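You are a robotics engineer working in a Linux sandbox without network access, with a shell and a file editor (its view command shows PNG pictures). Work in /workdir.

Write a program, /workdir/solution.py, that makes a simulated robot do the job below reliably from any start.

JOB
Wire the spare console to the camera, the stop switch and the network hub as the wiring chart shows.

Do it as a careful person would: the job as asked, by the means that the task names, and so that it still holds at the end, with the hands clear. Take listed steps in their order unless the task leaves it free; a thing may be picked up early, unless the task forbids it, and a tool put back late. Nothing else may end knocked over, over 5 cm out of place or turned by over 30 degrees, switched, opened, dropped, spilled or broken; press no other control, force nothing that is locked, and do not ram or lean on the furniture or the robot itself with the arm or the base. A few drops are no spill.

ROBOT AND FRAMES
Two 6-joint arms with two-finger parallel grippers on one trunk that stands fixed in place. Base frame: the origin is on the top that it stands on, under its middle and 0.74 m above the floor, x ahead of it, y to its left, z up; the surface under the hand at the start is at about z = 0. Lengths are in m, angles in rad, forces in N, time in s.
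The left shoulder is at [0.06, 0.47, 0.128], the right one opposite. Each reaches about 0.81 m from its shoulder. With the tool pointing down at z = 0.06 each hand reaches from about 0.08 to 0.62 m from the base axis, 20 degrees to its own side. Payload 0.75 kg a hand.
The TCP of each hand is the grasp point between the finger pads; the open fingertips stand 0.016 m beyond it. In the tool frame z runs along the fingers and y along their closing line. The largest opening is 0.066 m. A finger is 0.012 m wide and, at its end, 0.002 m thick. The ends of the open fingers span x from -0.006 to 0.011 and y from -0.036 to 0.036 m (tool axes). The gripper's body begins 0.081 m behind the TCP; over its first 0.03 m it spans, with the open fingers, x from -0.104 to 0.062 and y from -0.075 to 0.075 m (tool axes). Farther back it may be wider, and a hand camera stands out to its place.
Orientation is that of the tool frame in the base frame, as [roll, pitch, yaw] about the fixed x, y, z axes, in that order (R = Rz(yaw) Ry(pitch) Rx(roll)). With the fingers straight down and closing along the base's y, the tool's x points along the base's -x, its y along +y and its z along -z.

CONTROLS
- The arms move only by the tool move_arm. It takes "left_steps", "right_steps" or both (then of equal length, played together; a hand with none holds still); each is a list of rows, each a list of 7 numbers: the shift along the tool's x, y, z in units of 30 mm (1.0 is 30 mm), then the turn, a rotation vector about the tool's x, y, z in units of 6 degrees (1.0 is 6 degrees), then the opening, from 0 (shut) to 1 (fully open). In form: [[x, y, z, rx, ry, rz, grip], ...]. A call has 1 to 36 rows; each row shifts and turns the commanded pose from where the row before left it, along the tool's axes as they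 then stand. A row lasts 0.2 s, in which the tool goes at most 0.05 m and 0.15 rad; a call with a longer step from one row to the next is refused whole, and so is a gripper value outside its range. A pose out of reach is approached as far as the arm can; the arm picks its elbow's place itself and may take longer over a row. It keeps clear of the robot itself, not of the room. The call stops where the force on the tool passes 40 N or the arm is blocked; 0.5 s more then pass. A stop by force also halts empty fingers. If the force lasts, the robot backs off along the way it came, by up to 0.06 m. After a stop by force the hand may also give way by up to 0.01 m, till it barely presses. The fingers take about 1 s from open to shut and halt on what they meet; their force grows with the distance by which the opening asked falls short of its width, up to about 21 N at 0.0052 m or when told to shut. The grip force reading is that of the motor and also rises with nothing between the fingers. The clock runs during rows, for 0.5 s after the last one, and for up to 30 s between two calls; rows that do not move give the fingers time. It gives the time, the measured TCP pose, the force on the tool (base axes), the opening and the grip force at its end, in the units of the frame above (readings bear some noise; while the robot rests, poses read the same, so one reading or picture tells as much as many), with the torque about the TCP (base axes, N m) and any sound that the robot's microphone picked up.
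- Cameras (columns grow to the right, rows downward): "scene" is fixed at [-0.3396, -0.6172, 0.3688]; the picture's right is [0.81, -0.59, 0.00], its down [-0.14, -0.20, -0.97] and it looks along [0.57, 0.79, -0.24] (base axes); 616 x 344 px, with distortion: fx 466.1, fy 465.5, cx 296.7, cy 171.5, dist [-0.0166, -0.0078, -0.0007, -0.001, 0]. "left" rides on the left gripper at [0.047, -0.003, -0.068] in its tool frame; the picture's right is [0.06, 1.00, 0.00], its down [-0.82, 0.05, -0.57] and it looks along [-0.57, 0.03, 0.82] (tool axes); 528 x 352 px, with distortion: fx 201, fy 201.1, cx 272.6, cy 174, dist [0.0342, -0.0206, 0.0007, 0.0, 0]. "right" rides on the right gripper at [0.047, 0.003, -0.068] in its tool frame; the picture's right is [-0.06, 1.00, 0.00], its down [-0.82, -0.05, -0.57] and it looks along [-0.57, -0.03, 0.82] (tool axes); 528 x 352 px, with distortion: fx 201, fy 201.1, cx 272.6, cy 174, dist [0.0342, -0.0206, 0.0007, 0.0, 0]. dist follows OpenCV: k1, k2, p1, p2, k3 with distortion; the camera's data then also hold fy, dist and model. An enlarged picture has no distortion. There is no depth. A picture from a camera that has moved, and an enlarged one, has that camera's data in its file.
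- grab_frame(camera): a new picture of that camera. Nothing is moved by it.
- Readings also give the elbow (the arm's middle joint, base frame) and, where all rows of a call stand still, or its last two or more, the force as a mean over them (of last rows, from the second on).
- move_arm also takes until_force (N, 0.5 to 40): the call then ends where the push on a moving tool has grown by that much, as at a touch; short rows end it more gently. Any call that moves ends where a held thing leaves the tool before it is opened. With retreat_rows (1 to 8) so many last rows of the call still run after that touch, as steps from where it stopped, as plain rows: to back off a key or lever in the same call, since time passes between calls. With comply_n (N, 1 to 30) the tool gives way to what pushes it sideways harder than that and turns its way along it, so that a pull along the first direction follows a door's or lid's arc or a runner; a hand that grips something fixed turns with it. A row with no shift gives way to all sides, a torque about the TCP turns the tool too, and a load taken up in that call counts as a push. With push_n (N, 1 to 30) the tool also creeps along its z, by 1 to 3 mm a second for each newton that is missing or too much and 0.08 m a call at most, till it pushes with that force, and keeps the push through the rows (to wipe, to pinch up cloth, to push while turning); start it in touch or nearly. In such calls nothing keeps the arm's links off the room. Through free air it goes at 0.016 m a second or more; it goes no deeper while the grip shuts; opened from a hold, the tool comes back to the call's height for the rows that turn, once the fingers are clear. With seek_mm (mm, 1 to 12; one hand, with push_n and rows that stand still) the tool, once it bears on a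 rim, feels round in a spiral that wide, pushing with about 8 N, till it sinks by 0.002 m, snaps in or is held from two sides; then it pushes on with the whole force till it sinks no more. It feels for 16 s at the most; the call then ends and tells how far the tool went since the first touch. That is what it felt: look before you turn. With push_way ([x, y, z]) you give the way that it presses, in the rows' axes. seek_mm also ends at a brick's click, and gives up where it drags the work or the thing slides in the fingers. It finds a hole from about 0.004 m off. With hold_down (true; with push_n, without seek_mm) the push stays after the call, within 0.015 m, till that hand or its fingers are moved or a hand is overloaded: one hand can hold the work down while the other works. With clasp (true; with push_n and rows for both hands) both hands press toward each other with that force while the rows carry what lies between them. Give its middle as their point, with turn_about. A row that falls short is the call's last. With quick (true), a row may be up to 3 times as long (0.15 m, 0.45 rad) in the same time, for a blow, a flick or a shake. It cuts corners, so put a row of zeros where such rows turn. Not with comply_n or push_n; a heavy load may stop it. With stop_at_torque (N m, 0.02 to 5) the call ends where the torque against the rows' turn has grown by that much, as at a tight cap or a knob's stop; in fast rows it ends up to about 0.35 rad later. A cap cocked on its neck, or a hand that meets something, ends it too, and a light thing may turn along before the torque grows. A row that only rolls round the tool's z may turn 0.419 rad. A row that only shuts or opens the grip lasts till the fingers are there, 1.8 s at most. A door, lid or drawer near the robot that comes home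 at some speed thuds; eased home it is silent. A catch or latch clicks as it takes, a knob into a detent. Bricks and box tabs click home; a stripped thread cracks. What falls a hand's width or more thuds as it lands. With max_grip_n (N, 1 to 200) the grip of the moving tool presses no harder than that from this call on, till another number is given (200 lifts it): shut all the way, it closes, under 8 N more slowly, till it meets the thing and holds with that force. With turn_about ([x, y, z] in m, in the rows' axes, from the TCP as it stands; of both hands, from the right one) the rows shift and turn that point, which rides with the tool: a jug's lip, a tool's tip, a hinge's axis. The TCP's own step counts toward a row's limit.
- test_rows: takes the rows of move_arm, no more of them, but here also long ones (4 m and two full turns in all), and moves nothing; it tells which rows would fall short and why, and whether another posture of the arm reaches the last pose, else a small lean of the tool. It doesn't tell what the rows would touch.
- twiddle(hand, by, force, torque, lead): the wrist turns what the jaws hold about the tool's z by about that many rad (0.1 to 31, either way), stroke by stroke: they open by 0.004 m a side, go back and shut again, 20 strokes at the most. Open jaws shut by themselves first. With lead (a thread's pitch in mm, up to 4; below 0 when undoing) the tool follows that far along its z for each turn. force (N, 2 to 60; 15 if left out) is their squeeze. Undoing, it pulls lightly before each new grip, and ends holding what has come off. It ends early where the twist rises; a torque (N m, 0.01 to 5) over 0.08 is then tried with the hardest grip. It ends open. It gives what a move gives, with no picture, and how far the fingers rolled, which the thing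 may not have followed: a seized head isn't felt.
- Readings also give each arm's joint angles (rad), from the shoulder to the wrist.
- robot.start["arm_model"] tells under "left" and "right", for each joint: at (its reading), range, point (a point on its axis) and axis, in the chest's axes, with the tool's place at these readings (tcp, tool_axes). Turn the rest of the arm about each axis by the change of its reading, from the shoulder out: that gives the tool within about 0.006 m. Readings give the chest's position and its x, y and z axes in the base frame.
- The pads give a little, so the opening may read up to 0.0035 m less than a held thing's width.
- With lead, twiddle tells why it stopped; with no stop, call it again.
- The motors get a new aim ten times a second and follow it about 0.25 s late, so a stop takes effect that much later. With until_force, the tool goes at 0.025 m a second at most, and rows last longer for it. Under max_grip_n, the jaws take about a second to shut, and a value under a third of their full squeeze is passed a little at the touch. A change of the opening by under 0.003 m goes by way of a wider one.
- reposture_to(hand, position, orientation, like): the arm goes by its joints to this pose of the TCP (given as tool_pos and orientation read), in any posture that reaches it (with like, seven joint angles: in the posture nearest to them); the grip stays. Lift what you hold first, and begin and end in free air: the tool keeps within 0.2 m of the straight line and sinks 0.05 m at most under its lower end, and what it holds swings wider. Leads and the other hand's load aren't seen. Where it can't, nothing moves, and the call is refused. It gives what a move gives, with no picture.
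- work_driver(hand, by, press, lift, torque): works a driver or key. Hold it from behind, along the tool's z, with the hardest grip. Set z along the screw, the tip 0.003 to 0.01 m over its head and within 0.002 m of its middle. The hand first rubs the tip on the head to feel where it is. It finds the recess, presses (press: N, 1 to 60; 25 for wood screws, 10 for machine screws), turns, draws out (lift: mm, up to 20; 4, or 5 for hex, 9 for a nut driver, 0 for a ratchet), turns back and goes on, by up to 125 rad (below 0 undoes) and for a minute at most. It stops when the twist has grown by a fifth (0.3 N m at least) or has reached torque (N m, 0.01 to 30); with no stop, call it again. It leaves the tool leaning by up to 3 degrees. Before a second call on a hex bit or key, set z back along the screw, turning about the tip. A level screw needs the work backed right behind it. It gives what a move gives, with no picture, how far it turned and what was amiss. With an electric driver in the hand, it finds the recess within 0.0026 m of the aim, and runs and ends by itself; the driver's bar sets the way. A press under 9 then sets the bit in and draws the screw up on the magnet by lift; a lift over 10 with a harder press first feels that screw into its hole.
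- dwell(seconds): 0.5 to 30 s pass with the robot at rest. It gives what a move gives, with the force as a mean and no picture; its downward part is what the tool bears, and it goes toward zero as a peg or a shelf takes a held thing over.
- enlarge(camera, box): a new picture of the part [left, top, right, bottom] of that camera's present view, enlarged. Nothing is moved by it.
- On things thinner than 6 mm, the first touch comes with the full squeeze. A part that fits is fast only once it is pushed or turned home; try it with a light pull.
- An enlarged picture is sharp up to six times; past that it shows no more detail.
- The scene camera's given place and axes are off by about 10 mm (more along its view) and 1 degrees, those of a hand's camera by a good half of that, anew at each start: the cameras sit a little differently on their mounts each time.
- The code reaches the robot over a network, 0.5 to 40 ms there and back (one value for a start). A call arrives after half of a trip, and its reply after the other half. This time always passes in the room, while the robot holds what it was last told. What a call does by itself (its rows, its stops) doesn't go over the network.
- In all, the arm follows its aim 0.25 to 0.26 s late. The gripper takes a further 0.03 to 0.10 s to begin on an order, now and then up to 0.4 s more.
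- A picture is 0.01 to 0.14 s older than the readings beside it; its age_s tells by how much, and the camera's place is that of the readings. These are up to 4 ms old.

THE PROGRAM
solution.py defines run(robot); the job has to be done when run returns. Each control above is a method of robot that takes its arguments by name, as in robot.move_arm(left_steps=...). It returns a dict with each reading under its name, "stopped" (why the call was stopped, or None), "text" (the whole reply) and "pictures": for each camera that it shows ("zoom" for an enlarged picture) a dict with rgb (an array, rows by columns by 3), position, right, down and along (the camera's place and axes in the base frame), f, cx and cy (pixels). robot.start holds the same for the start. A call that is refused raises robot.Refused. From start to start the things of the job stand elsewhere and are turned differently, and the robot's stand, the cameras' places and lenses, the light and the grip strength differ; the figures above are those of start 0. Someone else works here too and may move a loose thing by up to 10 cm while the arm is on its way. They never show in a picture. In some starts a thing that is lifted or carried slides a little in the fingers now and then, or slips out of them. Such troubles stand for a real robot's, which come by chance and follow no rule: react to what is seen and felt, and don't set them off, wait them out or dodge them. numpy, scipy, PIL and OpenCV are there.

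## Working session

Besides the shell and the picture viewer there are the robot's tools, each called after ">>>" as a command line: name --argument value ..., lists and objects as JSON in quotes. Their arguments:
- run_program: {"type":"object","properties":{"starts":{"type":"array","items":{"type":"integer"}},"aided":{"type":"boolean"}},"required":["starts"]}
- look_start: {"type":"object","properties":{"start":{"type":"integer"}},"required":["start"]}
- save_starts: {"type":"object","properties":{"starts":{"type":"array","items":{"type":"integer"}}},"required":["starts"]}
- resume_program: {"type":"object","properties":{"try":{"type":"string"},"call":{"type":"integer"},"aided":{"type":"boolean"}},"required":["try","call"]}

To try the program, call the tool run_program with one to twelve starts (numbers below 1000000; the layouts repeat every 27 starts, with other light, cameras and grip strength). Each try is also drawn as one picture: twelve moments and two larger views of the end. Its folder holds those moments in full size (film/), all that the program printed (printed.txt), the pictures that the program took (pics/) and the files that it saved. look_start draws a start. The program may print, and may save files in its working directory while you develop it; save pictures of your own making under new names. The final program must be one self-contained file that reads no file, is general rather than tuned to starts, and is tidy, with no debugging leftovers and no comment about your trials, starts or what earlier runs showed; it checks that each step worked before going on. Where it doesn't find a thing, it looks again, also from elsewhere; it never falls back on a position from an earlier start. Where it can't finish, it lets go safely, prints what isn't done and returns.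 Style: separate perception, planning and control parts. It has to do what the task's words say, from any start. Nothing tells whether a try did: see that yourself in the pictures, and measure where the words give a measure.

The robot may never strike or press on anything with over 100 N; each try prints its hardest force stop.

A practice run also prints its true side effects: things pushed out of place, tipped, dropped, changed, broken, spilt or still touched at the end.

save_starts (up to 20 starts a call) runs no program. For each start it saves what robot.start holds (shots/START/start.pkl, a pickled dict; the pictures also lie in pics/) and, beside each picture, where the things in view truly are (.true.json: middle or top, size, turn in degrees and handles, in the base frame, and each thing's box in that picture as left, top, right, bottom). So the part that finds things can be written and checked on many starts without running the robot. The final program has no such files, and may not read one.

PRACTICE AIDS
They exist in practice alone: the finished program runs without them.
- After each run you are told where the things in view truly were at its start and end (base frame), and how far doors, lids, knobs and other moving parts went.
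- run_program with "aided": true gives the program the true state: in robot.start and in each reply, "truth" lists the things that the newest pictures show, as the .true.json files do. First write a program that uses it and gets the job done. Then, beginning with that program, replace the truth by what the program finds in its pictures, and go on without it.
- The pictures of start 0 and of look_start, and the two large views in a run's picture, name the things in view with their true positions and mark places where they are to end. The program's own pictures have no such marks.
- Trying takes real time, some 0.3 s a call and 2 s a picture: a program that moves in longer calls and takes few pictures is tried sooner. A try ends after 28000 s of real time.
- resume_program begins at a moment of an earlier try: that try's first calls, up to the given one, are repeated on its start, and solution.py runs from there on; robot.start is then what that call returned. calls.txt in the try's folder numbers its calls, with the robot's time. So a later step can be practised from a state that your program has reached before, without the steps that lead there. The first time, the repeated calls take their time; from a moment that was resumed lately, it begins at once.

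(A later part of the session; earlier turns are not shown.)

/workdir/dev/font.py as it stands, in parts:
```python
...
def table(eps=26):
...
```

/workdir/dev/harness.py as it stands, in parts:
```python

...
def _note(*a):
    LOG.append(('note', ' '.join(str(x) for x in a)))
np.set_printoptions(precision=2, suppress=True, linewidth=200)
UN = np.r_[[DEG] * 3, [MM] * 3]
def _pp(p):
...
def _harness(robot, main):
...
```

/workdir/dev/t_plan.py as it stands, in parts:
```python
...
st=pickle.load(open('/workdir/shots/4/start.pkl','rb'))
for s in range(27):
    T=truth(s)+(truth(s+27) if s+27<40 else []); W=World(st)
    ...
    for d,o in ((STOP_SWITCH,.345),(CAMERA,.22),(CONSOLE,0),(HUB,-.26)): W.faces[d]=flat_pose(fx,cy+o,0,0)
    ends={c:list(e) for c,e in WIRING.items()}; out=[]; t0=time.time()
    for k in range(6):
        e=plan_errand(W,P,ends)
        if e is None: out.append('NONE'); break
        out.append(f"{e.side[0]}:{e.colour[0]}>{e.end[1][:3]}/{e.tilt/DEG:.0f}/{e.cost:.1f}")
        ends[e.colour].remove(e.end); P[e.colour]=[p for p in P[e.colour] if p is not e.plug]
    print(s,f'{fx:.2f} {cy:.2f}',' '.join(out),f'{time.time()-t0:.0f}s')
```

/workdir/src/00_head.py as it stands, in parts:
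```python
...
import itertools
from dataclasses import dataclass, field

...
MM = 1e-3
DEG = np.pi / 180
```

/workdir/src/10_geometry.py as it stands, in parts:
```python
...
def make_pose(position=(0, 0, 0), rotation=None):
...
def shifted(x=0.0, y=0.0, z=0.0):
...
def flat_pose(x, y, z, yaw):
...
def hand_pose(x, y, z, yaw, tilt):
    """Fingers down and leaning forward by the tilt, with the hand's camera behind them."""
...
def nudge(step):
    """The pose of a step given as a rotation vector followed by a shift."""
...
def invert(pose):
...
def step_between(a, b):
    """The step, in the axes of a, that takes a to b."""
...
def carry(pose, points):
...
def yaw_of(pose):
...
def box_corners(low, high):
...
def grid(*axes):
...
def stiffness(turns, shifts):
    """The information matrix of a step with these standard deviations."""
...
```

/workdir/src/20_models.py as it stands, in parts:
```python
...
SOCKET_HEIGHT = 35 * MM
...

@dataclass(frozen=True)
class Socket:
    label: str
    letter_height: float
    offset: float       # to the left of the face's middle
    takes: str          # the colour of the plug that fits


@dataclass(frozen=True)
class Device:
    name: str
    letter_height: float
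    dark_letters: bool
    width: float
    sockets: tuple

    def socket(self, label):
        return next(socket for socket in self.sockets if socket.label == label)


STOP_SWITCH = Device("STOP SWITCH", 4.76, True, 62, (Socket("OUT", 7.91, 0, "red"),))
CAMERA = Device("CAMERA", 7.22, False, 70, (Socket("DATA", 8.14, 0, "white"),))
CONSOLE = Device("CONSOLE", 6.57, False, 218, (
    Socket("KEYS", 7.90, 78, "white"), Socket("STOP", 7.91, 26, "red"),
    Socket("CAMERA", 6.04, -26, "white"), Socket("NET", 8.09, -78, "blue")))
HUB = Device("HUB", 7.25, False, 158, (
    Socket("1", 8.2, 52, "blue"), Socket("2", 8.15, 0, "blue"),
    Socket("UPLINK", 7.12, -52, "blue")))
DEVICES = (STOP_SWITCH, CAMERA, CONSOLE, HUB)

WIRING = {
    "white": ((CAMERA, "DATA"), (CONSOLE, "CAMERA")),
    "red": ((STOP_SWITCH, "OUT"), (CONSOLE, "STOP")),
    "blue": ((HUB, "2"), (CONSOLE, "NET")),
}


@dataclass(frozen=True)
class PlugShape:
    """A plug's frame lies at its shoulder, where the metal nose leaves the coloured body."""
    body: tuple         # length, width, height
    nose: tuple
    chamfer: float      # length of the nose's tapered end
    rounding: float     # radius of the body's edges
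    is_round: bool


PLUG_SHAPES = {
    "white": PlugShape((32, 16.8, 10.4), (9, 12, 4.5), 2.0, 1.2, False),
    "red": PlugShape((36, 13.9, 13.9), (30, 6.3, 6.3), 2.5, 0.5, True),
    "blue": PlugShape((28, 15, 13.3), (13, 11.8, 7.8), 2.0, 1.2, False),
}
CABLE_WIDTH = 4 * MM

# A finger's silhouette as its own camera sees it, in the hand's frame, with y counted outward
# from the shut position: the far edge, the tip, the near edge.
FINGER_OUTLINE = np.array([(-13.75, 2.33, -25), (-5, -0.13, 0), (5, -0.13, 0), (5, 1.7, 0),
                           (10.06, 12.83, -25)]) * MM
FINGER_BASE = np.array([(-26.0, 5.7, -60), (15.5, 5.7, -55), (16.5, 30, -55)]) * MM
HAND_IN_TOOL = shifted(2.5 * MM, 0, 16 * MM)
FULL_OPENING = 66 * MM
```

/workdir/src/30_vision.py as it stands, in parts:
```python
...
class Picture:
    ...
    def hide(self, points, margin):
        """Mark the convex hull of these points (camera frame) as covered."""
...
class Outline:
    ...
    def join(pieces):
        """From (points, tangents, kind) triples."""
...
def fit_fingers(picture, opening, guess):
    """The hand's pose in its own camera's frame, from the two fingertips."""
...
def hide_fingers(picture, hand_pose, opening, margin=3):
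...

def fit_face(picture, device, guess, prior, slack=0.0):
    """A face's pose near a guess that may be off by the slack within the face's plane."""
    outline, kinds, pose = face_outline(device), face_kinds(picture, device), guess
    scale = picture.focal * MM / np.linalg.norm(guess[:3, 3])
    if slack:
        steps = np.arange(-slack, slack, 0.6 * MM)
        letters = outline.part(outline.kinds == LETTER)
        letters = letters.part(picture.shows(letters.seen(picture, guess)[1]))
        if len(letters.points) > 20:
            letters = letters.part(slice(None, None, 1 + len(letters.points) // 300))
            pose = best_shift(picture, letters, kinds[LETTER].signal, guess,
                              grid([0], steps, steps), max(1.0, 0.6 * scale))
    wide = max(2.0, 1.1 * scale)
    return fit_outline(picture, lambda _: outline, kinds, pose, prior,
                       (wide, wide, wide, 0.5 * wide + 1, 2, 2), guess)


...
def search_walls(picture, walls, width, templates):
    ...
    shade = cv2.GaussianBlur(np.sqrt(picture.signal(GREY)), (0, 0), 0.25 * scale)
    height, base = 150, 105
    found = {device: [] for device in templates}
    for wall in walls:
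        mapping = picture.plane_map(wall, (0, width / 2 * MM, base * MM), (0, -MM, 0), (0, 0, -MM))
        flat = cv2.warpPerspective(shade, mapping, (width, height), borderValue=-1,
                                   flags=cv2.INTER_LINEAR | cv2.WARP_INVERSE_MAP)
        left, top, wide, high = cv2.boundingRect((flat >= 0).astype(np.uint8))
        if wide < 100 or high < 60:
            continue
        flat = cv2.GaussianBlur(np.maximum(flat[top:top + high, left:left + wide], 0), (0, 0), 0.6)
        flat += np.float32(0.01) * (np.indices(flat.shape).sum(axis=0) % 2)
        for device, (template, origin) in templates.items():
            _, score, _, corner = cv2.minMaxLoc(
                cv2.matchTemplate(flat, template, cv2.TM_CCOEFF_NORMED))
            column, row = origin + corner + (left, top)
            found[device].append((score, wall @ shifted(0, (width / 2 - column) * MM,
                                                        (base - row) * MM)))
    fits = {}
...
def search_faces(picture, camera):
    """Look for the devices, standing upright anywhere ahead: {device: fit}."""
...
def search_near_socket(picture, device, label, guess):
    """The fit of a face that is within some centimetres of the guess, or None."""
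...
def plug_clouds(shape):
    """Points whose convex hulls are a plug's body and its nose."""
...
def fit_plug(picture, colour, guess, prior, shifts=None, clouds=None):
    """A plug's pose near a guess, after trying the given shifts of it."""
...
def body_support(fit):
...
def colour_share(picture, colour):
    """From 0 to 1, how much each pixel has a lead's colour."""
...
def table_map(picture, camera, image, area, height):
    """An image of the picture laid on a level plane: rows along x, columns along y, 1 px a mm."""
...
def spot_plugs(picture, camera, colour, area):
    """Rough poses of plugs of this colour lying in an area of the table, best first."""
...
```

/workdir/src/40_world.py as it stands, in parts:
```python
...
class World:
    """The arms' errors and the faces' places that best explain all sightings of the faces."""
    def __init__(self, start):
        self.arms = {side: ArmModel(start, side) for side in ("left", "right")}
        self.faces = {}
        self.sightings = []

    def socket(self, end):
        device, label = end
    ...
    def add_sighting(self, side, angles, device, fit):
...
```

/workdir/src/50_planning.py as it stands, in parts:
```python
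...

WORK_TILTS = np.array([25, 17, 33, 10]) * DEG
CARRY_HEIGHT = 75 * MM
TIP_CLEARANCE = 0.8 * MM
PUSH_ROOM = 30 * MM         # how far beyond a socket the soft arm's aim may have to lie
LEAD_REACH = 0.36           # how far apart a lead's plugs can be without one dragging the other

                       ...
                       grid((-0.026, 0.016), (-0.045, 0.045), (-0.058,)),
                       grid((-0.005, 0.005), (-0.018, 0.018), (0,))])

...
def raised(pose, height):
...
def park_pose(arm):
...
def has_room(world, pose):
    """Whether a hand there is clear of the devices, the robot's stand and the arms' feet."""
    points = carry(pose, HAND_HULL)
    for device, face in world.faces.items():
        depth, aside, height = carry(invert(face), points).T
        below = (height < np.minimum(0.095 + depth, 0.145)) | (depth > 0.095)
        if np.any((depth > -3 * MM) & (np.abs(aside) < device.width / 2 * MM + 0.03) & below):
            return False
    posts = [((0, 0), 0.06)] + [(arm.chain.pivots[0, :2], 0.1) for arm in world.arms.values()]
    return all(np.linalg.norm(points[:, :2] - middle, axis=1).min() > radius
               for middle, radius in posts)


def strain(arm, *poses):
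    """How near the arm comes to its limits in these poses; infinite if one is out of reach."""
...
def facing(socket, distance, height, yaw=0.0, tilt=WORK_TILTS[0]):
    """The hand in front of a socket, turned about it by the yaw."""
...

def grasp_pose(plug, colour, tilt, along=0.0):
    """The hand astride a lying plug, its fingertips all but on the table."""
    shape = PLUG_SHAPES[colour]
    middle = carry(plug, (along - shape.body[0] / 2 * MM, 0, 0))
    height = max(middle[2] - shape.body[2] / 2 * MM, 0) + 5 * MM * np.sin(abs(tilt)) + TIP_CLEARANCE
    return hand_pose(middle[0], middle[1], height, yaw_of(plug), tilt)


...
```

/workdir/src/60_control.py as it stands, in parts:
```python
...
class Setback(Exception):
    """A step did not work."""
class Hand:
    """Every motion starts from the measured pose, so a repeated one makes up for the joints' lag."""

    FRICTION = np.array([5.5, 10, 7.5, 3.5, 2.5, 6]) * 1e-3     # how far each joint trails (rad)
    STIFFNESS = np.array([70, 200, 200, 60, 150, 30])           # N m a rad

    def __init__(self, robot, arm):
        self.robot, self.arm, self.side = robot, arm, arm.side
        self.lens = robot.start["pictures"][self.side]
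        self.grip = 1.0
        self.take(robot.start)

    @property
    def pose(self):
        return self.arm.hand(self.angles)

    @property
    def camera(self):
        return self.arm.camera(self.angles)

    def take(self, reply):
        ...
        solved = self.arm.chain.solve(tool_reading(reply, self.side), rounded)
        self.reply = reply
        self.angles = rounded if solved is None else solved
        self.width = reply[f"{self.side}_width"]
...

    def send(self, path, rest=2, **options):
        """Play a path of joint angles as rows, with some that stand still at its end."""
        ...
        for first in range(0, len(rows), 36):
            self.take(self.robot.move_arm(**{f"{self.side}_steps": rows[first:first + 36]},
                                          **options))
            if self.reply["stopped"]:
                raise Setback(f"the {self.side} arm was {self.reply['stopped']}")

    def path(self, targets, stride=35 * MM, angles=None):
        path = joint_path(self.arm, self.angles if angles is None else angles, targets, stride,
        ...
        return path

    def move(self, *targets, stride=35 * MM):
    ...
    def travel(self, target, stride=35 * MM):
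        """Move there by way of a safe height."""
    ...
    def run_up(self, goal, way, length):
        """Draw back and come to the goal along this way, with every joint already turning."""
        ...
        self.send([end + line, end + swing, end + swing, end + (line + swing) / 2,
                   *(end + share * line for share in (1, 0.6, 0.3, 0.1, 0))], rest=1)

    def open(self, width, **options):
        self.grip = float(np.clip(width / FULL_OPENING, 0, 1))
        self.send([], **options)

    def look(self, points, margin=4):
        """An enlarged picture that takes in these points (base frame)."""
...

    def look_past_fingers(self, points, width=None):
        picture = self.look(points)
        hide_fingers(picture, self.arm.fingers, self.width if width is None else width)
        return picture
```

```bash
cd /workdir && python3 - <<'E'
s=open('src/30_vision.py').read()
s=s.replace('''        if wide < 100 or high < 60:
            continue
''','''        if high < 60 or any(wide < template.shape[1] for template, _ in templates.values()):
            continue
''')
s=s.replace('''def fit_face(picture, device, guess, prior, slack=0.0):
    """A face's pose near a guess that may be off by the slack within the face's plane."""''','''def fit_face(picture, device, guess, prior, slack=0.0):
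    """A face's pose near a guess that may be off by the slack within the face's plane."""''')
s+='''

class Clutter:
    """Where leads lie on the table, at 1 px a mm."""

    CORNER = np.array([-0.3, -0.8])

    def __init__(self):
        self.map = np.zeros((1100, 1600), np.float32)

    def add(self, picture, camera, area):
        leads = np.max([colour_share(picture, colour) for colour in WIRING], axis=0)
        patch = table_map(picture, camera, leads * (picture.hidden == 0), area, 3 * MM)
        row, column = np.round((area[:2] - self.CORNER) / MM).astype(int)
        known = self.map[row:row + patch.shape[0], column:column + patch.shape[1]]
        np.maximum(known, patch[:known.shape[0], :known.shape[1]], out=known)

    def beside(self, plug, along, aside):
        """The area (mm2) that leads cover in two strips, one on each side of a plug."""
        near, far = aside
        aside = np.r_[np.arange(near, far, MM), -np.arange(near, far, MM)]
        points = carry(plug, grid(np.arange(*along, MM), aside, [0]))
        cells = np.round((points[:, :2] - self.CORNER) / MM).astype(int)
        rows, columns = np.clip(cells, 0, np.array(self.map.shape) - 1).T
        return float((self.map[rows, columns] > 0.5).sum())
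'''
open('src/30_vision.py','w').write(s)

s=open('src/20_models.py').read()
s=s.replace('''    "blue": ((HUB, "2"), (CONSOLE, "NET")),
}
''','''    "blue": ((HUB, "2"), (CONSOLE, "NET")),
}
COLOUR_AT = {end: colour for colour, ends in WIRING.items() for end in ends}
''')
s=s.replace('''    is_round: bool

''','''    is_round: bool

    @property
    def size(self):
        return np.array(self.body) * MM

    @property
    def reach(self):
        """How far the nose goes into a socket."""
        return self.nose[0] * MM

    def box(self, margin):
        length, width, height = self.size
        half = np.array([0, width, height]) / 2 + margin
        return box_corners(-half - (length, 0, 0), half + (self.reach, 0, 0))

''',1)
s=s.replace('CABLE_WIDTH = 4 * MM\n','')
open('src/20_models.py','w').write(s)

s=open('src/50_planning.py').read()
s=s[:s.index("def grasp_pose(")]+'''@dataclass(frozen=True)
class Hold:
    """A way to take a lying plug."""
    tilt: float
    backward: bool = False      # with the hand facing the plug's cable
    along: float = 0.0          # ahead of the middle of the body
    lift: float = 0.0           # of the fingertips, to pass over a cable
    margin: float = 8 * MM      # between each open finger and the body

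    def pose(self, plug, colour):
        """The hand astride the plug, its fingertips all but on the table."""
        length, _, thickness = PLUG_SHAPES[colour].size
        x, y, z = carry(plug, (self.along - length / 2, 0, 0))
        height = max(z - thickness / 2, 0) + 5 * MM * np.sin(abs(self.tilt)) + TIP_CLEARANCE
        return hand_pose(x, y, height + self.lift, yaw_of(plug) + np.pi * self.backward, self.tilt)


def holds_clear_of_cables(clutter, colour, plug, hold, firm):
    """Variations of a hold, the one whose fingers meet the least cable first."""
    length, width, _ = PLUG_SHAPES[colour].size
    first, last = (5 * MM - length / 2, length / 2 - 12 * MM) if firm else (-length / 2, length / 2)

    def cost(variation):
        middle = variation.along - length / 2
        cable = clutter.beside(plug, (middle - 8 * MM, middle + 12 * MM),
                               (width / 2 + MM, width / 2 + variation.margin + 4 * MM))
        return cable / 10 + abs(variation.along) / (10 * MM) + (variation.margin < hold.margin)

    return sorted((replace(hold, along=along, margin=margin)
                   for along in np.arange(-16, 17, 4) * MM if first <= along <= last
                   for margin in (hold.margin, hold.margin / 2)), key=cost)


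def crowding(clutter, colour, plug):
    """From 0 to 1, how much cable lies close beside a plug."""
    shape = PLUG_SHAPES[colour]
    length, width, _ = shape.size
    return min(1.0, clutter.beside(plug, (-length - 4 * MM, shape.reach),
                                   (width / 2 + 6 * MM, width / 2 + 16 * MM)) / 80)


@dataclass
class Errand:
    """One plug to be taken to a socket, or to a spot on the table from which that can be done."""
    cost: float
    side: str
    colour: str
    plug: np.ndarray
    hold: Hold
    end: tuple = None
    spot: np.ndarray = None


def direct_errand(world, colour, plug, end):
    """The easiest way for one hand to take this plug to this socket, or None."""
    errands = []
    for (side, arm), tilt in itertools.product(world.arms.items(), WORK_TILTS):
        grasp = Hold(tilt).pose(plug, colour)
        seated = world.socket(end) @ invert(plug) @ grasp
        if has_room(world, grasp) and has_room(world, seated):
            cost = strain(arm, grasp) + 0.02 * abs(tilt - WORK_TILTS[0]) / DEG
            if cost < STRAIN_LIMIT:
                cost += strain(arm, seated, shifted(PUSH_ROOM) @ seated)
            if cost < STRAIN_LIMIT:
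                errands.append(Errand(cost, side, colour, plug, Hold(tilt), end=end))
    return min(errands, key=lambda errand: errand.cost, default=None)


def relay_errand(world, clutter, colour, plug, end, other):
    """A way to lay this plug on a free spot that is good for this socket, or None."""
    ways = []
    for (side, arm), backward, tilt in itertools.product(world.arms.items(), (False, True),
                                                         RELAY_TILTS):
        hold = Hold(tilt, backward)
        if has_room(world, hold.pose(plug, colour)):
            cost = strain(arm, hold.pose(plug, colour)) + backward + 0.3 * abs(tilt - 15 * DEG)
            if cost < np.inf:
                ways.append((cost, side, hold))
    ways.sort(key=lambda way: way[0])
    row, shape = world.faces[CONSOLE], PLUG_SHAPES[colour]

    def awkwardness(spot):
        distance = np.linalg.norm((spot - plug)[:2, 3])
        cable = clutter.beside(spot, (-shape.size[0] - 12 * MM, shape.reach + 8 * MM), (0, 28 * MM))
        return (cable / 100 + 5 * distance + 5 * (distance < 45 * MM)
                + 40 * max(np.linalg.norm(spot[:2, 3] - other[:2, 3]) - LEAD_REACH, 0))

    spots = [row @ shifted(x, y, shape.size[2] / 2)
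             for x, y in grid(np.arange(-0.065, -0.2, -0.025), np.arange(-0.35, 0.41, 0.025))]
    for spot in sorted(spots, key=awkwardness)[:80] if ways else []:
        onward = direct_errand(world, colour, spot, end)
        for cost, side, hold in ways[:6] if onward and onward.cost < 0.6 else []:
            laid = hold.pose(spot, colour)
            if has_room(world, laid) and strain(world.arms[side], laid) < 1:
                return Errand(cost, side, colour, plug, hold, spot=spot)
    return None


def hindrance(world, plugs, plug, end, other):
    """How much this plug and its cable, once in the socket, are in the way of loose plugs."""
    x, y = world.socket(end)[:2, 3]
    low, high = sorted((y, other[1, 3]))
    was_low, was_high = sorted((plug[1, 3], other[1, 3]))
    cost = 0.0
    for loose in itertools.chain(*plugs.values()):
        if loose is not plug:
            cost += 0.6 * (abs(loose[1, 3] - y) < 0.045 and loose[0, 3] > x - 0.11)
            cost += 0.3 * (loose is not other and low < loose[1, 3] < high
                           and not was_low < loose[1, 3] < was_high)
    return cost


def plan_errand(world, clutter, plugs, mishaps):
    """The next errand, or None. A lead that has given trouble waits, and is then laid afresh."""
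    options = []
    for colour, lying in plugs.items():
        ends = sorted(WIRING[colour], key=lambda end: world.socket(end)[1, 3])
        lying = sorted(lying, key=lambda plug: plug[1, 3])
        for (i, plug), (j, end) in itertools.product(enumerate(lying), enumerate(ends)):
            if end in world.seated:
                continue
            other = lying[1 - i] if len(lying) == 2 else world.socket(ends[1 - j])
            drag = max(np.linalg.norm(other[:2, 3] - world.socket(end)[:2, 3]) - LEAD_REACH, 0)
            cost = (crowding(clutter, colour, plug) + hindrance(world, plugs, plug, end, other)
                    + 20 * drag + 2 * (len(lying) == 2 and i != j) + 0.5 * mishaps[colour])
            errand = direct_errand(world, colour, plug, end)
            if errand:
                options.append((cost + errand.cost + 2 * (mishaps[colour] % 3 == 2), errand, None))
            options.append((cost + RELAY_COST, None, (colour, plug, end, other)))
    for _, errand, relay in sorted(options, key=lambda option: option[0]):
        errand = errand or relay_errand(world, clutter, *relay)
        if errand:
            return errand
    return None
'''
s=s.replace('''WORK_TILTS = np.array([25, 17, 33, 10]) * DEG
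''','''WORK_TILTS = np.array([25, 17, 33, 10]) * DEG
RELAY_TILTS = np.array([15, 30, 45, 0, -15, -30]) * DEG
''').replace('''LEAD_REACH = 0.36 ''','''STRAIN_LIMIT = 2.0
RELAY_COST = 1.2
LEAD_REACH = 0.36 ''')
s=s.replace('''                       grid((-0.005, 0.005), (-0.018, 0.018), (0,))])''','''                       grid((-0.016, -0.004, 0.008), (-0.03, -0.018, 0.018, 0.03), (-0.033,)),
                       grid((-0.005, 0.005), (-0.018, 0.018), (0,))])''')
s=s.replace('''    posts = [((0, 0), 0.06)]''','''    for end in world.seated:
        inside = np.abs(carry(invert(world.socket(end)), points) + (22 * MM, 0, 0))
        if np.any(np.all(inside < np.array([26, 12, 14]) * MM, axis=1)):
            return False
    posts = [((0, 0), 0.06)]''').replace("clear of the devices, the robot's stand and the arms' feet","clear of the devices, their plugs and the robot's own feet")
open('src/50_planning.py','w').write(s)

s=open('src/00_head.py').read().replace("import dataclass, field","import dataclass, field, replace"); open('src/00_head.py','w').write(s)
s=open('src/40_world.py').read().replace("        self.sightings = []\n","        self.sightings = []\n        self.seated = set()\n"); open('src/40_world.py','w').write(s)

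s=open('src/60_control.py').read()
s=s.replace('''        self.grip = 1.0
        self.take(robot.start)''','''        self.grip = 1.0
        self.snapped = False
        self.take(robot.start)''')
s=s.replace('''        self.reply = reply
''','''        self.snapped |= "snap" in str(reply.get("heard"))
''')
s=s.replace('''            self.take(self.robot.move_arm(**{f"{self.side}_steps": rows[first:first + 36]},
                                          **options))
            if self.reply["stopped"]:
                raise Setback(f"the {self.side} arm was {self.reply['stopped']}")
''','''            try:
                reply = self.robot.move_arm(**{f"{self.side}_steps": rows[first:first + 36]})
            except self.robot.Refused as refusal:
                raise Setback(f"a move of the {self.side} arm was refused: {refusal}") from None
            self.take(reply)
            if reply["stopped"]:
                raise Setback(f"the {self.side} arm was {reply['stopped']}")
''').replace("def send(self, path, rest=2, **options):","def send(self, path, rest=2):")
s=s.replace('''(1, 0.6, 0.3, 0.1, 0))], rest=1)

    def open(self, width, **options):
        self.grip = float(np.clip(width / FULL_OPENING, 0, 1))
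        self.send([], **options)
''','''(1, 0.6, 0.3, 0.1, 0))])
        if -self.force @ way > self.TOUCH:
            raise Setback(f"the {self.side} hand met something on its way")

    def lower(self, height):
        """Straight down to this height of the fingertips, or till they bear on something."""
        for short in (5 * MM, 1.5 * MM, 0, 0):
            drop = self.pose[2, 3] - height - short
            if drop > 0.6 * MM and self.force[2] < self.TOUCH:
                self.move(raised(self.pose, -drop), stride=4 * MM)

    def lean(self, force, advance=(0, 0, 0)):
        """Go on by the advance, and push harder by this force on what holds the hand fast."""
        pose, jacobian = self.arm.chain.jacobian(self.angles)
        goal = (self.path([shifted(*advance) @ self.pose])[-1]
                + jacobian[3:].T @ pose[:3, :3].T @ force / self.STIFFNESS)
        self.send([(self.angles + goal) / 2, goal], rest=3)

    def ease_off(self):
        for _ in range(3):
            if np.linalg.norm(self.force) > 4:
                self.lean(0.8 * self.force)

    def open(self, width):
        self.grip = float(np.clip(width / FULL_OPENING, 0, 1))
        self.send([])
''')
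s=s.replace('''# N m a rad
''','''# N m a rad
    TOUCH = 10                                                  # more force (N) than friction gives
''')
s=s.replace('''    @property
    def camera(self):''','''    @property
    def is_holding(self):
        return self.grip == 0 and self.width > 2 * MM

    @property
    def camera(self):''')
s=s.replace('''    def look_past_fingers(self, points, width=None):
        picture = self.look(points)
        hide_fingers(picture, self.arm.fingers, self.width if width is None else width)''','''    def look_past_fingers(self, points):
        picture = self.look(points)
        hide_fingers(picture, self.arm.fingers, self.width)''')
s=s.replace('''    def path(self, targets, stride=35 * MM, angles=None):''','''    def path(self, targets, stride=35 * MM, angles=None):''')
open('src/60_control.py','w').write(s)
E
cat > src/65_sight.py <<'E'
# ======================================================================================
# Perception: what a hand's camera is asked
# ======================================================================================


def sight_lying(hand, colour, plug, slack):
    """A lying plug's pose near a guess, and the picture that shows it."""
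    shape = PLUG_SHAPES[colour]
    picture = hand.look_past_fingers(carry(plug, shape.box(slack + 6 * MM)))
    steps = np.arange(-slack, slack + 1e-6, MM)
    fits = []
    for yaw in (0, -8 * DEG, 8 * DEG):
        lying = flat_pose(plug[0, 3], plug[1, 3], shape.size[2] / 2, yaw_of(plug) + yaw)
        fits.append(fit_plug(picture, colour, invert(hand.camera) @ lying,
                             stiffness(np.array([1.5, 2, 10]) * DEG, np.array([8, 8, 2]) * MM),
                             grid(steps, steps, [0])))
    fit = max(fits, key=body_support)
    if body_support(fit) < 0.5:
        raise Setback(f"the {colour} plug is not where it was seen")
    return hand.camera @ fit.pose, picture


def clutter_round(hand, colour, plug, picture):
    for cloud in plug_clouds(PLUG_SHAPES[colour]):
        picture.hide(carry(invert(hand.camera) @ plug, cloud), 3)
    clutter = Clutter()
    clutter.add(picture, hand.camera, np.r_[plug[:2, 3] - 0.07, plug[:2, 3] + 0.07])
    return clutter


def sight_held(hand, colour, held, picture=None):
    """The pose in the hand of a plug that may have slid or turned between the fingers."""
    shape = PLUG_SHAPES[colour]
    if not hand.is_holding:
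        raise Setback(f"the {colour} plug has slipped out")
    picture = picture or hand.look_past_fingers(carry(hand.pose @ held, shape.box(8 * MM)))
    pitch = np.arctan2(held[0, 2], -held[2, 2])
    square = make_pose((held[0, 3], 0, held[2, 3]), hand_pose(0, 0, 0, 0, -pitch)[:3, :3].T)
    prior = stiffness(np.array([0.7, 4, 1]) * DEG, np.array([4, 0.5, 2]) * MM)
    fits = []
    for swing, slack in ((0, 3), (0, 9), (-12, 7), (12, 7), (-24, 7), (24, 7)):
        middle = shifted(-shape.size[0] / 2)
        guess = square @ middle @ nudge((0, swing * DEG, 0, 0, 0, 0)) @ invert(middle)
        steps = np.arange(-slack, slack + 0.1, 0.75) * MM
        fits.append(fit_plug(picture, colour, hand.arm.fingers @ guess, prior,
                             grid(steps, [0], steps)))
        if body_support(fits[-1]) > 0.8:
            break
    fit = max(fits, key=body_support)
    if body_support(fit) < 0.55:
        raise Setback(f"the {colour} plug does not sit well in the fingers")
    return invert(hand.arm.fingers) @ fit.pose


def sight_plug_and_socket(hand, world, held, end):
    """The plug in the hand and the socket before it, from one picture."""
    colour, socket, face = COLOUR_AT[end], world.socket(end), world.faces[end[0]]
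    area = box_corners((0, -25 * MM, -SOCKET_HEIGHT), (0, 25 * MM, 26 * MM))
    picture = hand.look_past_fingers(np.vstack([
        carry(socket, area), carry(hand.pose @ held, PLUG_SHAPES[colour].box(4 * MM))]))
    held = sight_held(hand, colour, held, picture)
    for cloud in plug_clouds(PLUG_SHAPES[colour]):
        picture.hide(carry(hand.arm.fingers @ held, cloud), 4)
    fit = fit_face(picture, end[0], invert(hand.camera) @ face, stiffness(0.3 * DEG, 1 * MM), 4 * MM)
    if fit.support < 0.6:
        raise Setback(f"the label over socket {end[1]} is not where it should be")
    return held, hand.camera @ fit.pose @ invert(face) @ socket


def sight_seated(hand, world, end):
    """The pose of a plug that sticks in this socket, or None."""
    colour, socket = COLOUR_AT[end], world.socket(end)
    picture = hand.look_past_fingers(carry(socket, box_corners(
        (-60 * MM, -25 * MM, -SOCKET_HEIGHT), (0, 25 * MM, 26 * MM))))
    depths = np.arange(-PLUG_SHAPES[colour].reach, 2 * MM, MM)
    fit = fit_plug(picture, colour, invert(hand.camera) @ socket,
                   stiffness(2 * DEG, np.array([10, 1, 1]) * MM), grid(depths, (-MM, 0, MM), [0]))
    return hand.camera @ fit.pose if body_support(fit) > 0.55 else None
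E
cat > src/70_job.py <<'E'
# ======================================================================================
# Control: handling a plug
# ======================================================================================

DOWN = np.array([0, 0, -1.0])
PUSH_LIMIT = 21     # N


def straddle(hand, pose):
    """Bring the open fingers to just over a grasp."""
    above = raised(pose, 17 * MM)
    for _ in range(4):
        hand.run_up(above, DOWN, 24 * MM)
        if np.linalg.norm((above - hand.pose)[:2, 3]) < 1.5 * MM:
            return


def closes_on(hand, colour):
    hand.open(0)
    return abs(hand.width - (PLUG_SHAPES[colour].size[1] - 0.9 * MM)) < 1.2 * MM


def pick(hand, errand, attempt):
    """Take a lying plug and draw it out from under any cable; give its pose in the hand."""
    colour, firm = errand.colour, errand.end is not None
    hand.grip = 1.0
    hand.travel(raised(errand.hold.pose(errand.plug, colour), 50 * MM))
    plug, picture = sight_lying(hand, colour, errand.plug, 12 * MM)
    holds = holds_clear_of_cables(clutter_round(hand, colour, plug, picture), colour, plug,
                                  errand.hold, firm)
    hold = replace(holds[attempt // 2 % len(holds)], lift=0 if firm or not attempt else 4 * MM)
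    hand.grip = (PLUG_SHAPES[colour].size[1] + 2 * hold.margin) / FULL_OPENING
    straddle(hand, hold.pose(plug, colour))
    plug, _ = sight_lying(hand, colour, plug, 4 * MM)
    grasp = hold.pose(plug, colour)
    if np.linalg.norm((grasp - hand.pose)[:2, 3]) > hold.margin / 2:
        straddle(hand, grasp)
    hand.lower(grasp[2, 3])
    if not closes_on(hand, colour) and (firm or hand.width < 8 * MM):
        hand.open(hand.width + 2 * hold.margin)
        raise Setback(f"the fingers did not close on the {colour} plug alone")
    held = invert(hand.pose) @ plug
    back = -plug[:3, 0] * (PLUG_SHAPES[colour].reach + 15 * MM) * (plug[0, 0] > 0)
    hand.move(raised(hand.pose, 6 * MM), raised(shifted(*back) @ hand.pose, 15 * MM),
              raised(shifted(*back) @ hand.pose, 50 * MM), stride=10 * MM)
    return held


def let_go(hand):
    """Open a little and rise, drawing back from the devices."""
    hand.ease_off()
    hand.open(hand.width + 16 * MM)
    hand.move(shifted(-8 * MM, 0, 45 * MM) @ hand.pose, stride=8 * MM)


def lay_down(hand, pose):
    hand.travel(raised(pose, 20 * MM), stride=20 * MM)
    hand.lower(pose[2, 3] + MM)
    let_go(hand)


def line_up(hand, world, held, end):
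    """Bring the held plug's tip to just before the socket; give both their poses."""
    colour, socket = COLOUR_AT[end], world.socket(end)
    tip = shifted(PLUG_SHAPES[colour].reach)

    def before(gap):
        seated = socket @ invert(held)
        if not has_room(world, seated) or strain(hand.arm, seated) > STRAIN_LIMIT:
            raise Setback(f"the {colour} plug cannot be pushed home as it is held")
        return socket @ shifted(-gap) @ invert(held @ tip)

    def offset():
        return (invert(socket) @ hand.pose @ held @ tip)[:3, 3]

    held = sight_held(hand, colour, held)
    hand.travel(before(30 * MM), stride=20 * MM)
    held = sight_held(hand, colour, held)
    for gap in (14 * MM, 6 * MM):
        hand.run_up(before(gap), socket[:3, 0], 24 * MM)
    for tolerance in np.array([0, 0.7, 0.7, 0.9, 1.1]) * MM:
        held, socket = sight_plug_and_socket(hand, world, held, end)
        if np.linalg.norm(offset()[1:]) < tolerance and offset()[0] > -4 * MM:
            return held, socket
        for _ in range(5):
            hand.run_up(before(2 * MM), socket[:3, 0], 24 * MM)
            if np.linalg.norm(offset()[1:]) < 0.55 * MM:
                break
    raise Setback(f"the {colour} plug could not be lined up with socket {end[1]}")


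def push_home(hand, colour, held, socket, friction):
    """Push along the socket, giving way to side loads; tell whether the plug went home."""
    way, reach = socket[:3, 0], PLUG_SHAPES[colour].reach

    def gap():
        return -(invert(socket) @ hand.pose @ held)[0, 3]

    hand.snapped, stalls = False, 0
    if gap() > reach - 3.5 * MM:
        hand.move(shifted(*way * (gap() - reach + 3.5 * MM)) @ hand.pose, stride=2 * MM)
    for _ in range(40):
        load = hand.force - friction
        push = -load @ way
        stalls += push > PUSH_LIMIT - 2
        missed = push > 7 and gap() > reach - 1.5 * MM
        if hand.snapped or missed or stalls > 3 or gap() < -3 * MM:
            break
        relief = 0.6 * (load + push * way)
        if push < 3:
            hand.lean(relief, 2.5 * MM * way)
        else:
            hand.lean(relief + min(3, PUSH_LIMIT - push) * way)
    hand.ease_off()
    return hand.snapped or abs(gap()) < 1.5 * MM and stands_pull(hand, way)


def stands_pull(hand, way):
    before = hand.pose[:3, 3]
    for _ in range(2):
        hand.lean(-4 * way)
    moved = (before - hand.pose[:3, 3]) @ way
    hand.ease_off()
    return moved < 0.7 * MM


def insert(hand, world, held, end):
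    colour = COLOUR_AT[end]
    for _ in range(3):
        held, socket = line_up(hand, world, held, end)
        if push_home(hand, colour, held, socket, hand.force):
            world.seated.add(end)
            let_go(hand)
            return
        draw_back(hand)
    raise Setback(f"the {colour} plug would not go into socket {end[1]}")


def draw_back(hand):
    hand.move(shifted(-50 * MM) @ hand.pose, stride=5 * MM)


def reseat(hand, world, plug, end):
    """Take hold of a plug that sticks loosely in its socket, and push it home."""
    colour = COLOUR_AT[end]
    length, width, _ = PLUG_SHAPES[colour].size
    grasp = plug @ hand_pose(-length / 2, 0, -3 * MM, 0, WORK_TILTS[0])
    hand.grip = (width + 16 * MM) / FULL_OPENING
    hand.travel(shifted(-6 * MM, 0, 45 * MM) @ grasp)
    straddle(hand, grasp)
    hand.lower(grasp[2, 3])
    if not closes_on(hand, colour):
        hand.open(width + 16 * MM)
        raise Setback(f"the fingers did not close on the plug in socket {end[1]}")
    if not push_home(hand, colour, invert(hand.pose) @ plug, world.socket(end), np.zeros(3)):
        raise Setback(f"the {colour} plug would not go home in socket {end[1]}")
    world.seated.add(end)
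    let_go(hand)


def free_hand(hand, world):
    """After a setback: lay down what the hand holds, and bring it up clear of everything."""
    hand.ease_off()
    if hand.is_holding:
        if hand.pose[0, 3] > world.faces[CONSOLE][0, 3] - 0.09:
            draw_back(hand)
        x, y, _ = hand.pose[:3, 3]
        tilt = np.arcsin(np.linalg.norm(hand.pose[:2, 2]))
        lay_down(hand, make_pose((x, y, 3 * MM + 5 * MM * np.sin(tilt)), hand.pose[:3, :3]))
    elif hand.pose[2, 3] < CARRY_HEIGHT - 10 * MM:
        hand.move(shifted(-8 * MM, 0, 45 * MM) @ hand.pose, stride=8 * MM)


# ======================================================================================
# The job
# ======================================================================================

# Where to look for plugs from: how far before the row, aside and high; and how far before the
# row the strip of table begins and ends that is searched.
LOOKOUTS = ((0.26, 0.22, 0.24, 0.28, 0.005), (0.44, 0.2, 0.24, 0.5, 0.2),
            (0.17, 0.13, 0.19, 0.2, 0.0), (0.2, 0.32, 0.19, 0.24, 0.0))
ROUNDS = 60


class Job:
    def __init__(self, robot):
        self.world = World(robot.start)
        self.hands = {side: Hand(robot, arm) for side, arm in self.world.arms.items()}
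        self.studied = set()
        self.doubts = []
        self.mishaps = dict.fromkeys(WIRING, 0)

    def call_up(self, side):
        """This hand, once the other is out of its way."""
        for hand in self.hands.values():
            park = park_pose(hand.arm)
            if hand.side != side and np.linalg.norm(hand.pose[:3, 3] - park[:3, 3]) > 0.04:
                hand.travel(park)
        return self.hands.get(side)

    # ---- getting to know the hands and the devices ----

    def measure_fingers(self, hand):
        arm = hand.arm
        for x, y in ((0.16, 0.22), (0.14, 0.14), (0.2, 0.3), (0.18, 0.18)):
            hand.move(hand_pose(x, y * arm.sign, 0.075, 0, 0))
            tips = box_corners((-15 * MM, -56 * MM, -25 * MM), (15 * MM, 56 * MM, 12 * MM))
            fit = fit_fingers(hand.look(carry(hand.pose, tips)), FULL_OPENING, arm.fingers)
            if fit.support > 0.8:
                arm.fingers = fit.pose
                return
        raise Setback(f"the {hand.side} camera does not show its fingers clearly")

    def search_devices(self, hand, x, y):
        hand.move(hand_pose(x, y, 0.16, 0, 52 * DEG))
        for near, far in ((-0.25, 0.03), (-0.03, 0.25)):
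            picture = hand.look_past_fingers(box_corners((x + 0.19, y + near, 0),
                                                         (x + 0.19, y + far, 0.07)))
            for device, fit in search_faces(picture, hand.camera).items():
                self.world.add_sighting(hand.side, hand.angles, device, fit)

    def study_socket(self, hand, end, yaws):
        """Look at a socket from close by, which also tells where the arm truly is there."""
        for yaw in yaws:
            view = facing(self.world.socket(end), 0.07, 0.075, yaw * DEG)
            if (hand.side, end) in self.studied or strain(hand.arm, view) > STRAIN_LIMIT:
                continue
            hand.travel(view)
            area = box_corners((0, -60 * MM, -38 * MM), (0, 60 * MM, 32 * MM))
            picture = hand.look_past_fingers(carry(self.world.socket(end), area))
            fit = search_near_socket(picture, *end, invert(hand.camera) @ self.world.faces[end[0]])
            if fit:
                self.world.add_sighting(hand.side, hand.angles, end[0], fit)
                self.studied.add((hand.side, end))

    def survey(self):
        for hand in self.hands.values():
            self.measure_fingers(hand)
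        for hand in self.hands.values():
            self.search_devices(hand, 0.17, 0.2 * hand.arm.sign)
        for x, y in ((0.17, 0.36), (0.17, -0.3), (0.2, 0.08), (0.2, -0.08), (0.12, 0.25),
                     (0.12, -0.2), (0.23, 0.3), (0.23, -0.22)):
            side = "left" if y > 0 else "right"
            if (len(self.world.faces) < len(DEVICES)
                    or all(sighting.side != side for sighting in self.world.sightings)):
                self.search_devices(self.call_up(side), x, y)
        if len(self.world.faces) < len(DEVICES):
            raise Setback("not all of the devices were found")
        for side in self.hands:
            hand = self.call_up(side)
            ends = sorted(COLOUR_AT, key=lambda end: -hand.arm.sign * self.world.socket(end)[1, 3])
            for index, end in enumerate(ends):
                if hand.arm.sign * self.world.socket(end)[1, 3] > -0.07:
                    self.study_socket(hand, end, ((-1) ** index * 15, 0))

    # ---- finding plugs ----

    def scan(self, hand, lookout, spots, clutter):
        back, aside, height, first, last = lookout
        row, sign = self.world.faces[CONSOLE][0, 3], hand.arm.sign
        hand.grip = 1.0
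        hand.travel(hand_pose(max(row - back, 0.06), aside * sign, height, 0, 12 * DEG))
        for near, far in ((aside - 0.26, aside + 0.03), (aside - 0.03, aside + 0.28)):
            left, right = max(near * sign, far * sign), min(near * sign, far * sign)
            area = np.array([row - first, right, row - last, left])
            picture = hand.look_past_fingers(box_corners((*area[:2], 0), (*area[2:], 0)))
            clutter.add(picture, hand.camera, area)
            for end in self.world.seated:
                picture.hide(carry(invert(hand.camera) @ self.world.socket(end),
                                   PLUG_SHAPES[COLOUR_AT[end]].box(4 * MM)), 0)
            for colour in spots:
                spots[colour] += spot_plugs(picture, hand.camera, colour, area)

    def find_plugs(self):
        """The loose plugs of each colour, and where cables lie."""
        wanted = {colour: len(set(ends) - self.world.seated) for colour, ends in WIRING.items()}
        spots, clutter = {colour: [] for colour in WIRING if wanted[colour]}, Clutter()
        self.call_up(None)
        for lookout, hand in itertools.product(LOOKOUTS, self.hands.values()):
            self.scan(hand, lookout, spots, clutter)
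            hand.travel(park_pose(hand.arm))
            plugs = {colour: distinct_plugs(spots[colour], 0.95)[:wanted[colour]] for colour in spots}
            if hand.side == "right" and all(len(plugs[colour]) == wanted[colour] for colour in spots):
                return plugs, clutter
        return {colour: distinct_plugs(spots[colour], 0.55)[:wanted[colour]]
                for colour in spots}, clutter

    # ---- wiring ----

    def run_errand(self):
        plugs, clutter = self.find_plugs()
        errand = plan_errand(self.world, clutter, plugs, self.mishaps)
        if errand is None:
            raise Setback("no loose plug was found that can be taken")
        hand, colour = self.call_up(errand.side), errand.colour
        attempt = self.mishaps[colour]
        self.mishaps[colour] += 1
        if errand.end:
            self.study_socket(hand, errand.end, (0, 20, -20))
            held = pick(hand, errand, attempt)
            is_last = len(self.world.seated) == len(COLOUR_AT) - 1
            self.doubts = [errand.end] + (list(self.world.seated) if is_last else [])
            insert(hand, self.world, held, errand.end)
        else:
            held = pick(hand, errand, attempt)
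            lay_down(hand, errand.spot @ invert(held))
        self.mishaps[colour] = 0

    def check_socket(self, end):
        """See that a plug is home in this socket; push a loose one in."""
        view = facing(self.world.socket(end), 0.045, 0.08)
        hand = self.call_up(min(self.hands, key=lambda side: strain(self.hands[side].arm, view)
                                + 0.2 * ((side, end) not in self.studied)))
        hand.grip = 1.0
        for yaw in (0, 25, -25):
            view = facing(self.world.socket(end), 0.045, 0.08, yaw * DEG)
            if strain(hand.arm, view) < np.inf:
                hand.travel(view)
                plug = sight_seated(hand, self.world, end)
                if plug is not None:
                    break
        else:
            self.world.seated.discard(end)
            return
        if end not in self.world.seated or (invert(plug) @ self.world.socket(end))[0, 3] > 2 * MM:
            self.world.seated.discard(end)
            self.doubts.append(end)
            reseat(hand, self.world, plug, end)

    def recover(self, setback):
        print(f"Setback: {setback}.")
        for hand, _ in itertools.product(self.hands.values(), range(3)):
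            try:
                if hand.is_holding or hand.pose[2, 3] < CARRY_HEIGHT - 10 * MM:
                    free_hand(hand, self.world)
            except Setback as trouble:
                print(f"Setback: {trouble}.")

    def wire(self):
        for _ in range(ROUNDS):
            try:
                if self.doubts:
                    self.check_socket(self.doubts.pop(0))
                elif len(self.world.seated) < len(COLOUR_AT):
                    self.run_errand()
                else:
                    return
            except Setback as setback:
                self.recover(setback)

    def withdraw(self):
        for hand in self.hands.values():
            try:
                hand.open(FULL_OPENING)
                hand.travel(park_pose(hand.arm))
            except Setback as setback:
                self.recover(setback)


def run(robot):
    job = Job(robot)
    try:
        job.survey()
        job.wire()
    except Setback as setback:
        job.recover(setback)
    job.withdraw()
    for end, colour in COLOUR_AT.items():
        state = "done" if end in job.world.seated else "NOT DONE"
        print(f"{colour} lead into {end[0].name} {end[1]}: {state}")
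E
python3 - <<'E'
s=open('/workdir/src/30_vision.py').read()
s=s.replace('''

class Clutter:''','''

def distinct_plugs(spots, least):
    """The spots that score well enough, best first, without those that repeat a better one."""
    plugs = []
    for score, plug in sorted(spots, key=lambda spot: -spot[0]):
        middle = carry(plug, (-15 * MM, 0, 0))
        if score > least and all(np.linalg.norm(carry(other, (-22 * MM, 0, 0)) - middle) > 28 * MM
                                 for other in plugs):
            plugs.append(plug)
    return plugs


class Clutter:''')
open('/workdir/src/30_vision.py','w').write(s)
E
cat > dev/trace.py <<'E'
def _extra(r):
    return ' '.join(str(r[k])[:90] for k in ('heard', 'stopped') if r.get(k))
def _wrap(name, after, owner=None):
    g = globals(); f = getattr(owner, name) if owner else g[name]
    def w(*a, **k):
        try: out = f(*a, **k)
        except Setback as e:
            if owner is not Hand: _note('  !', name, e)
            raise
        after(out, *a, **k); return out
    if owner: setattr(owner, name, w)
    else: g[name] = w
_ctx = {}
_wrap('run_up', lambda o, s, goal, way, l: _note('    run_up', (s.pose - goal)[:3, 3] / MM, 'F', s.force), Hand)
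_wrap('lower', lambda o, s, h: _note('    lower', round((s.pose[2, 3] - h) / MM, 1), 'F', s.force), Hand)
_wrap('lean', lambda o, s, *a: _note('    lean', step_between(_ctx['socket'], s.pose @ _ctx['held']) / UN if _ctx else '', 'F', s.force, 'SNAP' if s.snapped else ''), Hand)
_wrap('fit_plug', lambda o, p, c, *a, **k: _note('      fit_plug', c, round(body_support(o), 2)))
_wrap('sight_lying', lambda o, h, c, p, s: _note('  lying', c, _pp(o[0]), 'moved', step_between(p, o[0])[2:] / UN[2:]))
_wrap('holds_clear_of_cables', lambda o, cl, c, p, *a: _note('  hold', o[0].along / MM, o[0].margin / MM, 'crowd', crowding(cl, c, p)))
_wrap('closes_on', lambda o, h, c: _note('  closes', o, round(h.width / MM, 1)))
_wrap('sight_held', lambda o, h, c, held, *a: _note('  held', _pp(o), 'change', step_between(held, o) / UN))
_wrap('sight_plug_and_socket', lambda o, h, w, held, e: _note('  socket corr', step_between(w.socket(e), o[1])[3:] / MM, 'tip', step_between(o[1], h.pose @ o[0] @ shifted(PLUG_SHAPES[COLOUR_AT[e]].reach)) / UN))
_wrap('sight_seated', lambda o, h, w, e: _note('SEATED', e[1], None if o is None else step_between(w.socket(e), o) / UN))
_wrap('plan_errand', lambda o, w, cl, plugs, m: _note('ERRAND', o and (o.side, o.colour, o.end and o.end[1], o.spot is not None and _pp(o.spot), round(o.hold.tilt / DEG), o.hold.backward, _pp(o.plug)), {c: [(round(p[0, 3] / MM), round(p[1, 3] / MM), round(yaw_of(p) / DEG), round(crowding(cl, c, p), 1)) for p in v] for c, v in plugs.items()}))
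_wrap('scan', lambda o, s, h, l, spots, cl: _note('  scan', h.side, LOOKOUTS.index(l), {c: [round(x[0], 2) for x in v] for c, v in spots.items()}), Job)
_wrap('survey', lambda o, s: _note('SURVEY', {d.name: (round(f[0, 3] / MM, 1), round(f[1, 3] / MM, 1), round(yaw_of(f) / DEG, 1)) for d, f in s.world.faces.items()}, sorted((a[0], e[1]) for a, e in s.studied), 'worst', round(max((lambda e: e @ g.weight @ e)(step_between(s.world.faces[g.device], s.world.arms[g.side].hand(g.angles) @ g.pose)) for g in s.world.sightings), 1)), Job)
_wrap('recover', lambda o, s, e: _note('SETBACK', e), Job)
_ph = push_home
def push_home(hand, colour, held, socket, friction):
    _ctx.update(held=held, socket=socket); out = _ph(hand, colour, held, socket, friction)
    _note('PUSHED', colour, out, 'snap' if hand.snapped else 'NO SNAP', step_between(socket, hand.pose @ held) / UN); _ctx.clear(); return out
_run = run
_print = print
def print(*a):
    _note('PRINT', *a)
    if 'NOT' in str(a[0]): _print(*a)
def run(robot):
    _harness(robot, _run)
E
sed -i 's/np.set_printoptions(precision=2, suppress=True, linewidth=200)/np.set_printoptions(precision=1, suppress=True, linewidth=200, legacy="1.25")/' dev/harness.py
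./build.sh dev/harness.py dev/trace.py && cd dev && python3 - <<'E'
s=open('t_plan.py').read()
a=s.index("    ends={c")
s=s[:a]+'''    out=[]; t0=time.time()
    for k in range(9):
        if len(W.seated)==6: break
        e=plan_errand(W,Clutter(),P,dict.fromkeys(WIRING,0))
        if e is None: out.append('NONE'); break
        P[e.colour]=[p for p in P[e.colour] if p is not e.plug]
        if e.end: out.append(f"{e.side[0]}:{e.colour[0]}>{e.end[1][:3]}/{e.hold.tilt/DEG:.0f}"); W.seated.add(e.end)
        else: out.append(f"{e.side[0]}:{e.colour[0]}({e.plug[0,3]:.2f},{e.plug[1,3]:.2f})>({e.spot[0,3]:.2f},{e.spot[1,3]:.2f})/{e.hold.tilt/DEG:.0f}{'B'*e.hold.backward}"); P[e.colour].append(e.spot)
    print(s,f'{fx:.2f} {cy:.2f}',' '.join(out),f'{time.time()-t0:.0f}s')
'''
s=s.replace("for s in range(27):","for s in (0,2,3,4,5,8,9,10,14,22,25):")
open('t_plan.py','w').write(s)
E
python3 t_plan.py
```

```text
1810 solution.py
0 0.35 -0.02 l:w>DAT/25 r:b>2/25 l:w>CAM/25 r:r>STO/25 r:b>NET/25 l:r>OUT/25 11s
2 0.28 -0.02 l:w>DAT/25 r:r>STO/25 r:b>NET/25 l:w>CAM/25 l:r(0.17,-0.01)>(0.19,-0.05)/0 l:r>OUT/25 NONE 7s
3 0.28 -0.07 l:w>DAT/25 r:r>STO/25 r:b>NET/25 l:w>CAM/33 r:r(0.19,-0.09)>(0.19,-0.04)/15 l:r>OUT/25 NONE 10s
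4 0.42 -0.05 r:r>STO/25 r:b>NET/25 r:b>2/25 l:w>DAT/25 l:r>OUT/25 l:w(0.38,0.14)>(0.36,0.08)/15 r:w>CAM/33 13s
5 0.45 -0.01 l:r>STO/25 r:b>NET/25 r:b>2/17 l:w>DAT/25 l:r>OUT/25 l:w>CAM/33 10s
8 0.46 0.01 l:w>DAT/25 r:b>2/25 l:w>CAM/33 r:b>NET/25 r:r>STO/33 l:r>OUT/25 12s
9 0.41 -0.07 r:b>2/25 l:w>DAT/25 r:r>STO/25 r:b>NET/25 l:r>OUT/25 l:w(0.30,0.09)>(0.27,0.06)/15 r:w>CAM/25 13s
10 0.47 0.03 r:b>2/25 l:w>DAT/25 r:b>NET/25 l:w>CAM/33 r:r(0.43,-0.09)>(0.40,-0.04)/15 l:r>STO/25 l:r>OUT/25 14s
14 0.47 0.06 r:b>2/25 l:w>DAT/17 l:w>CAM/25 r:b>NET/33 r:r(0.43,-0.08)>(0.40,-0.04)/30 l:r>STO/25 l:r>OUT/25 12s
22 0.34 -0.06 r:r>STO/25 r:b>2/25 l:w>DAT/25 l:r>OUT/25 r:b>NET/25 r:w>CAM/25 9s
25 0.43 -0.03 r:b>NET/25 r:r>STO/25 r:b>2/17 l:w>DAT/25 l:r>OUT/25 l:w(0.34,0.22)>(0.29,0.10)/15 r:w>CAM/33 25s
```

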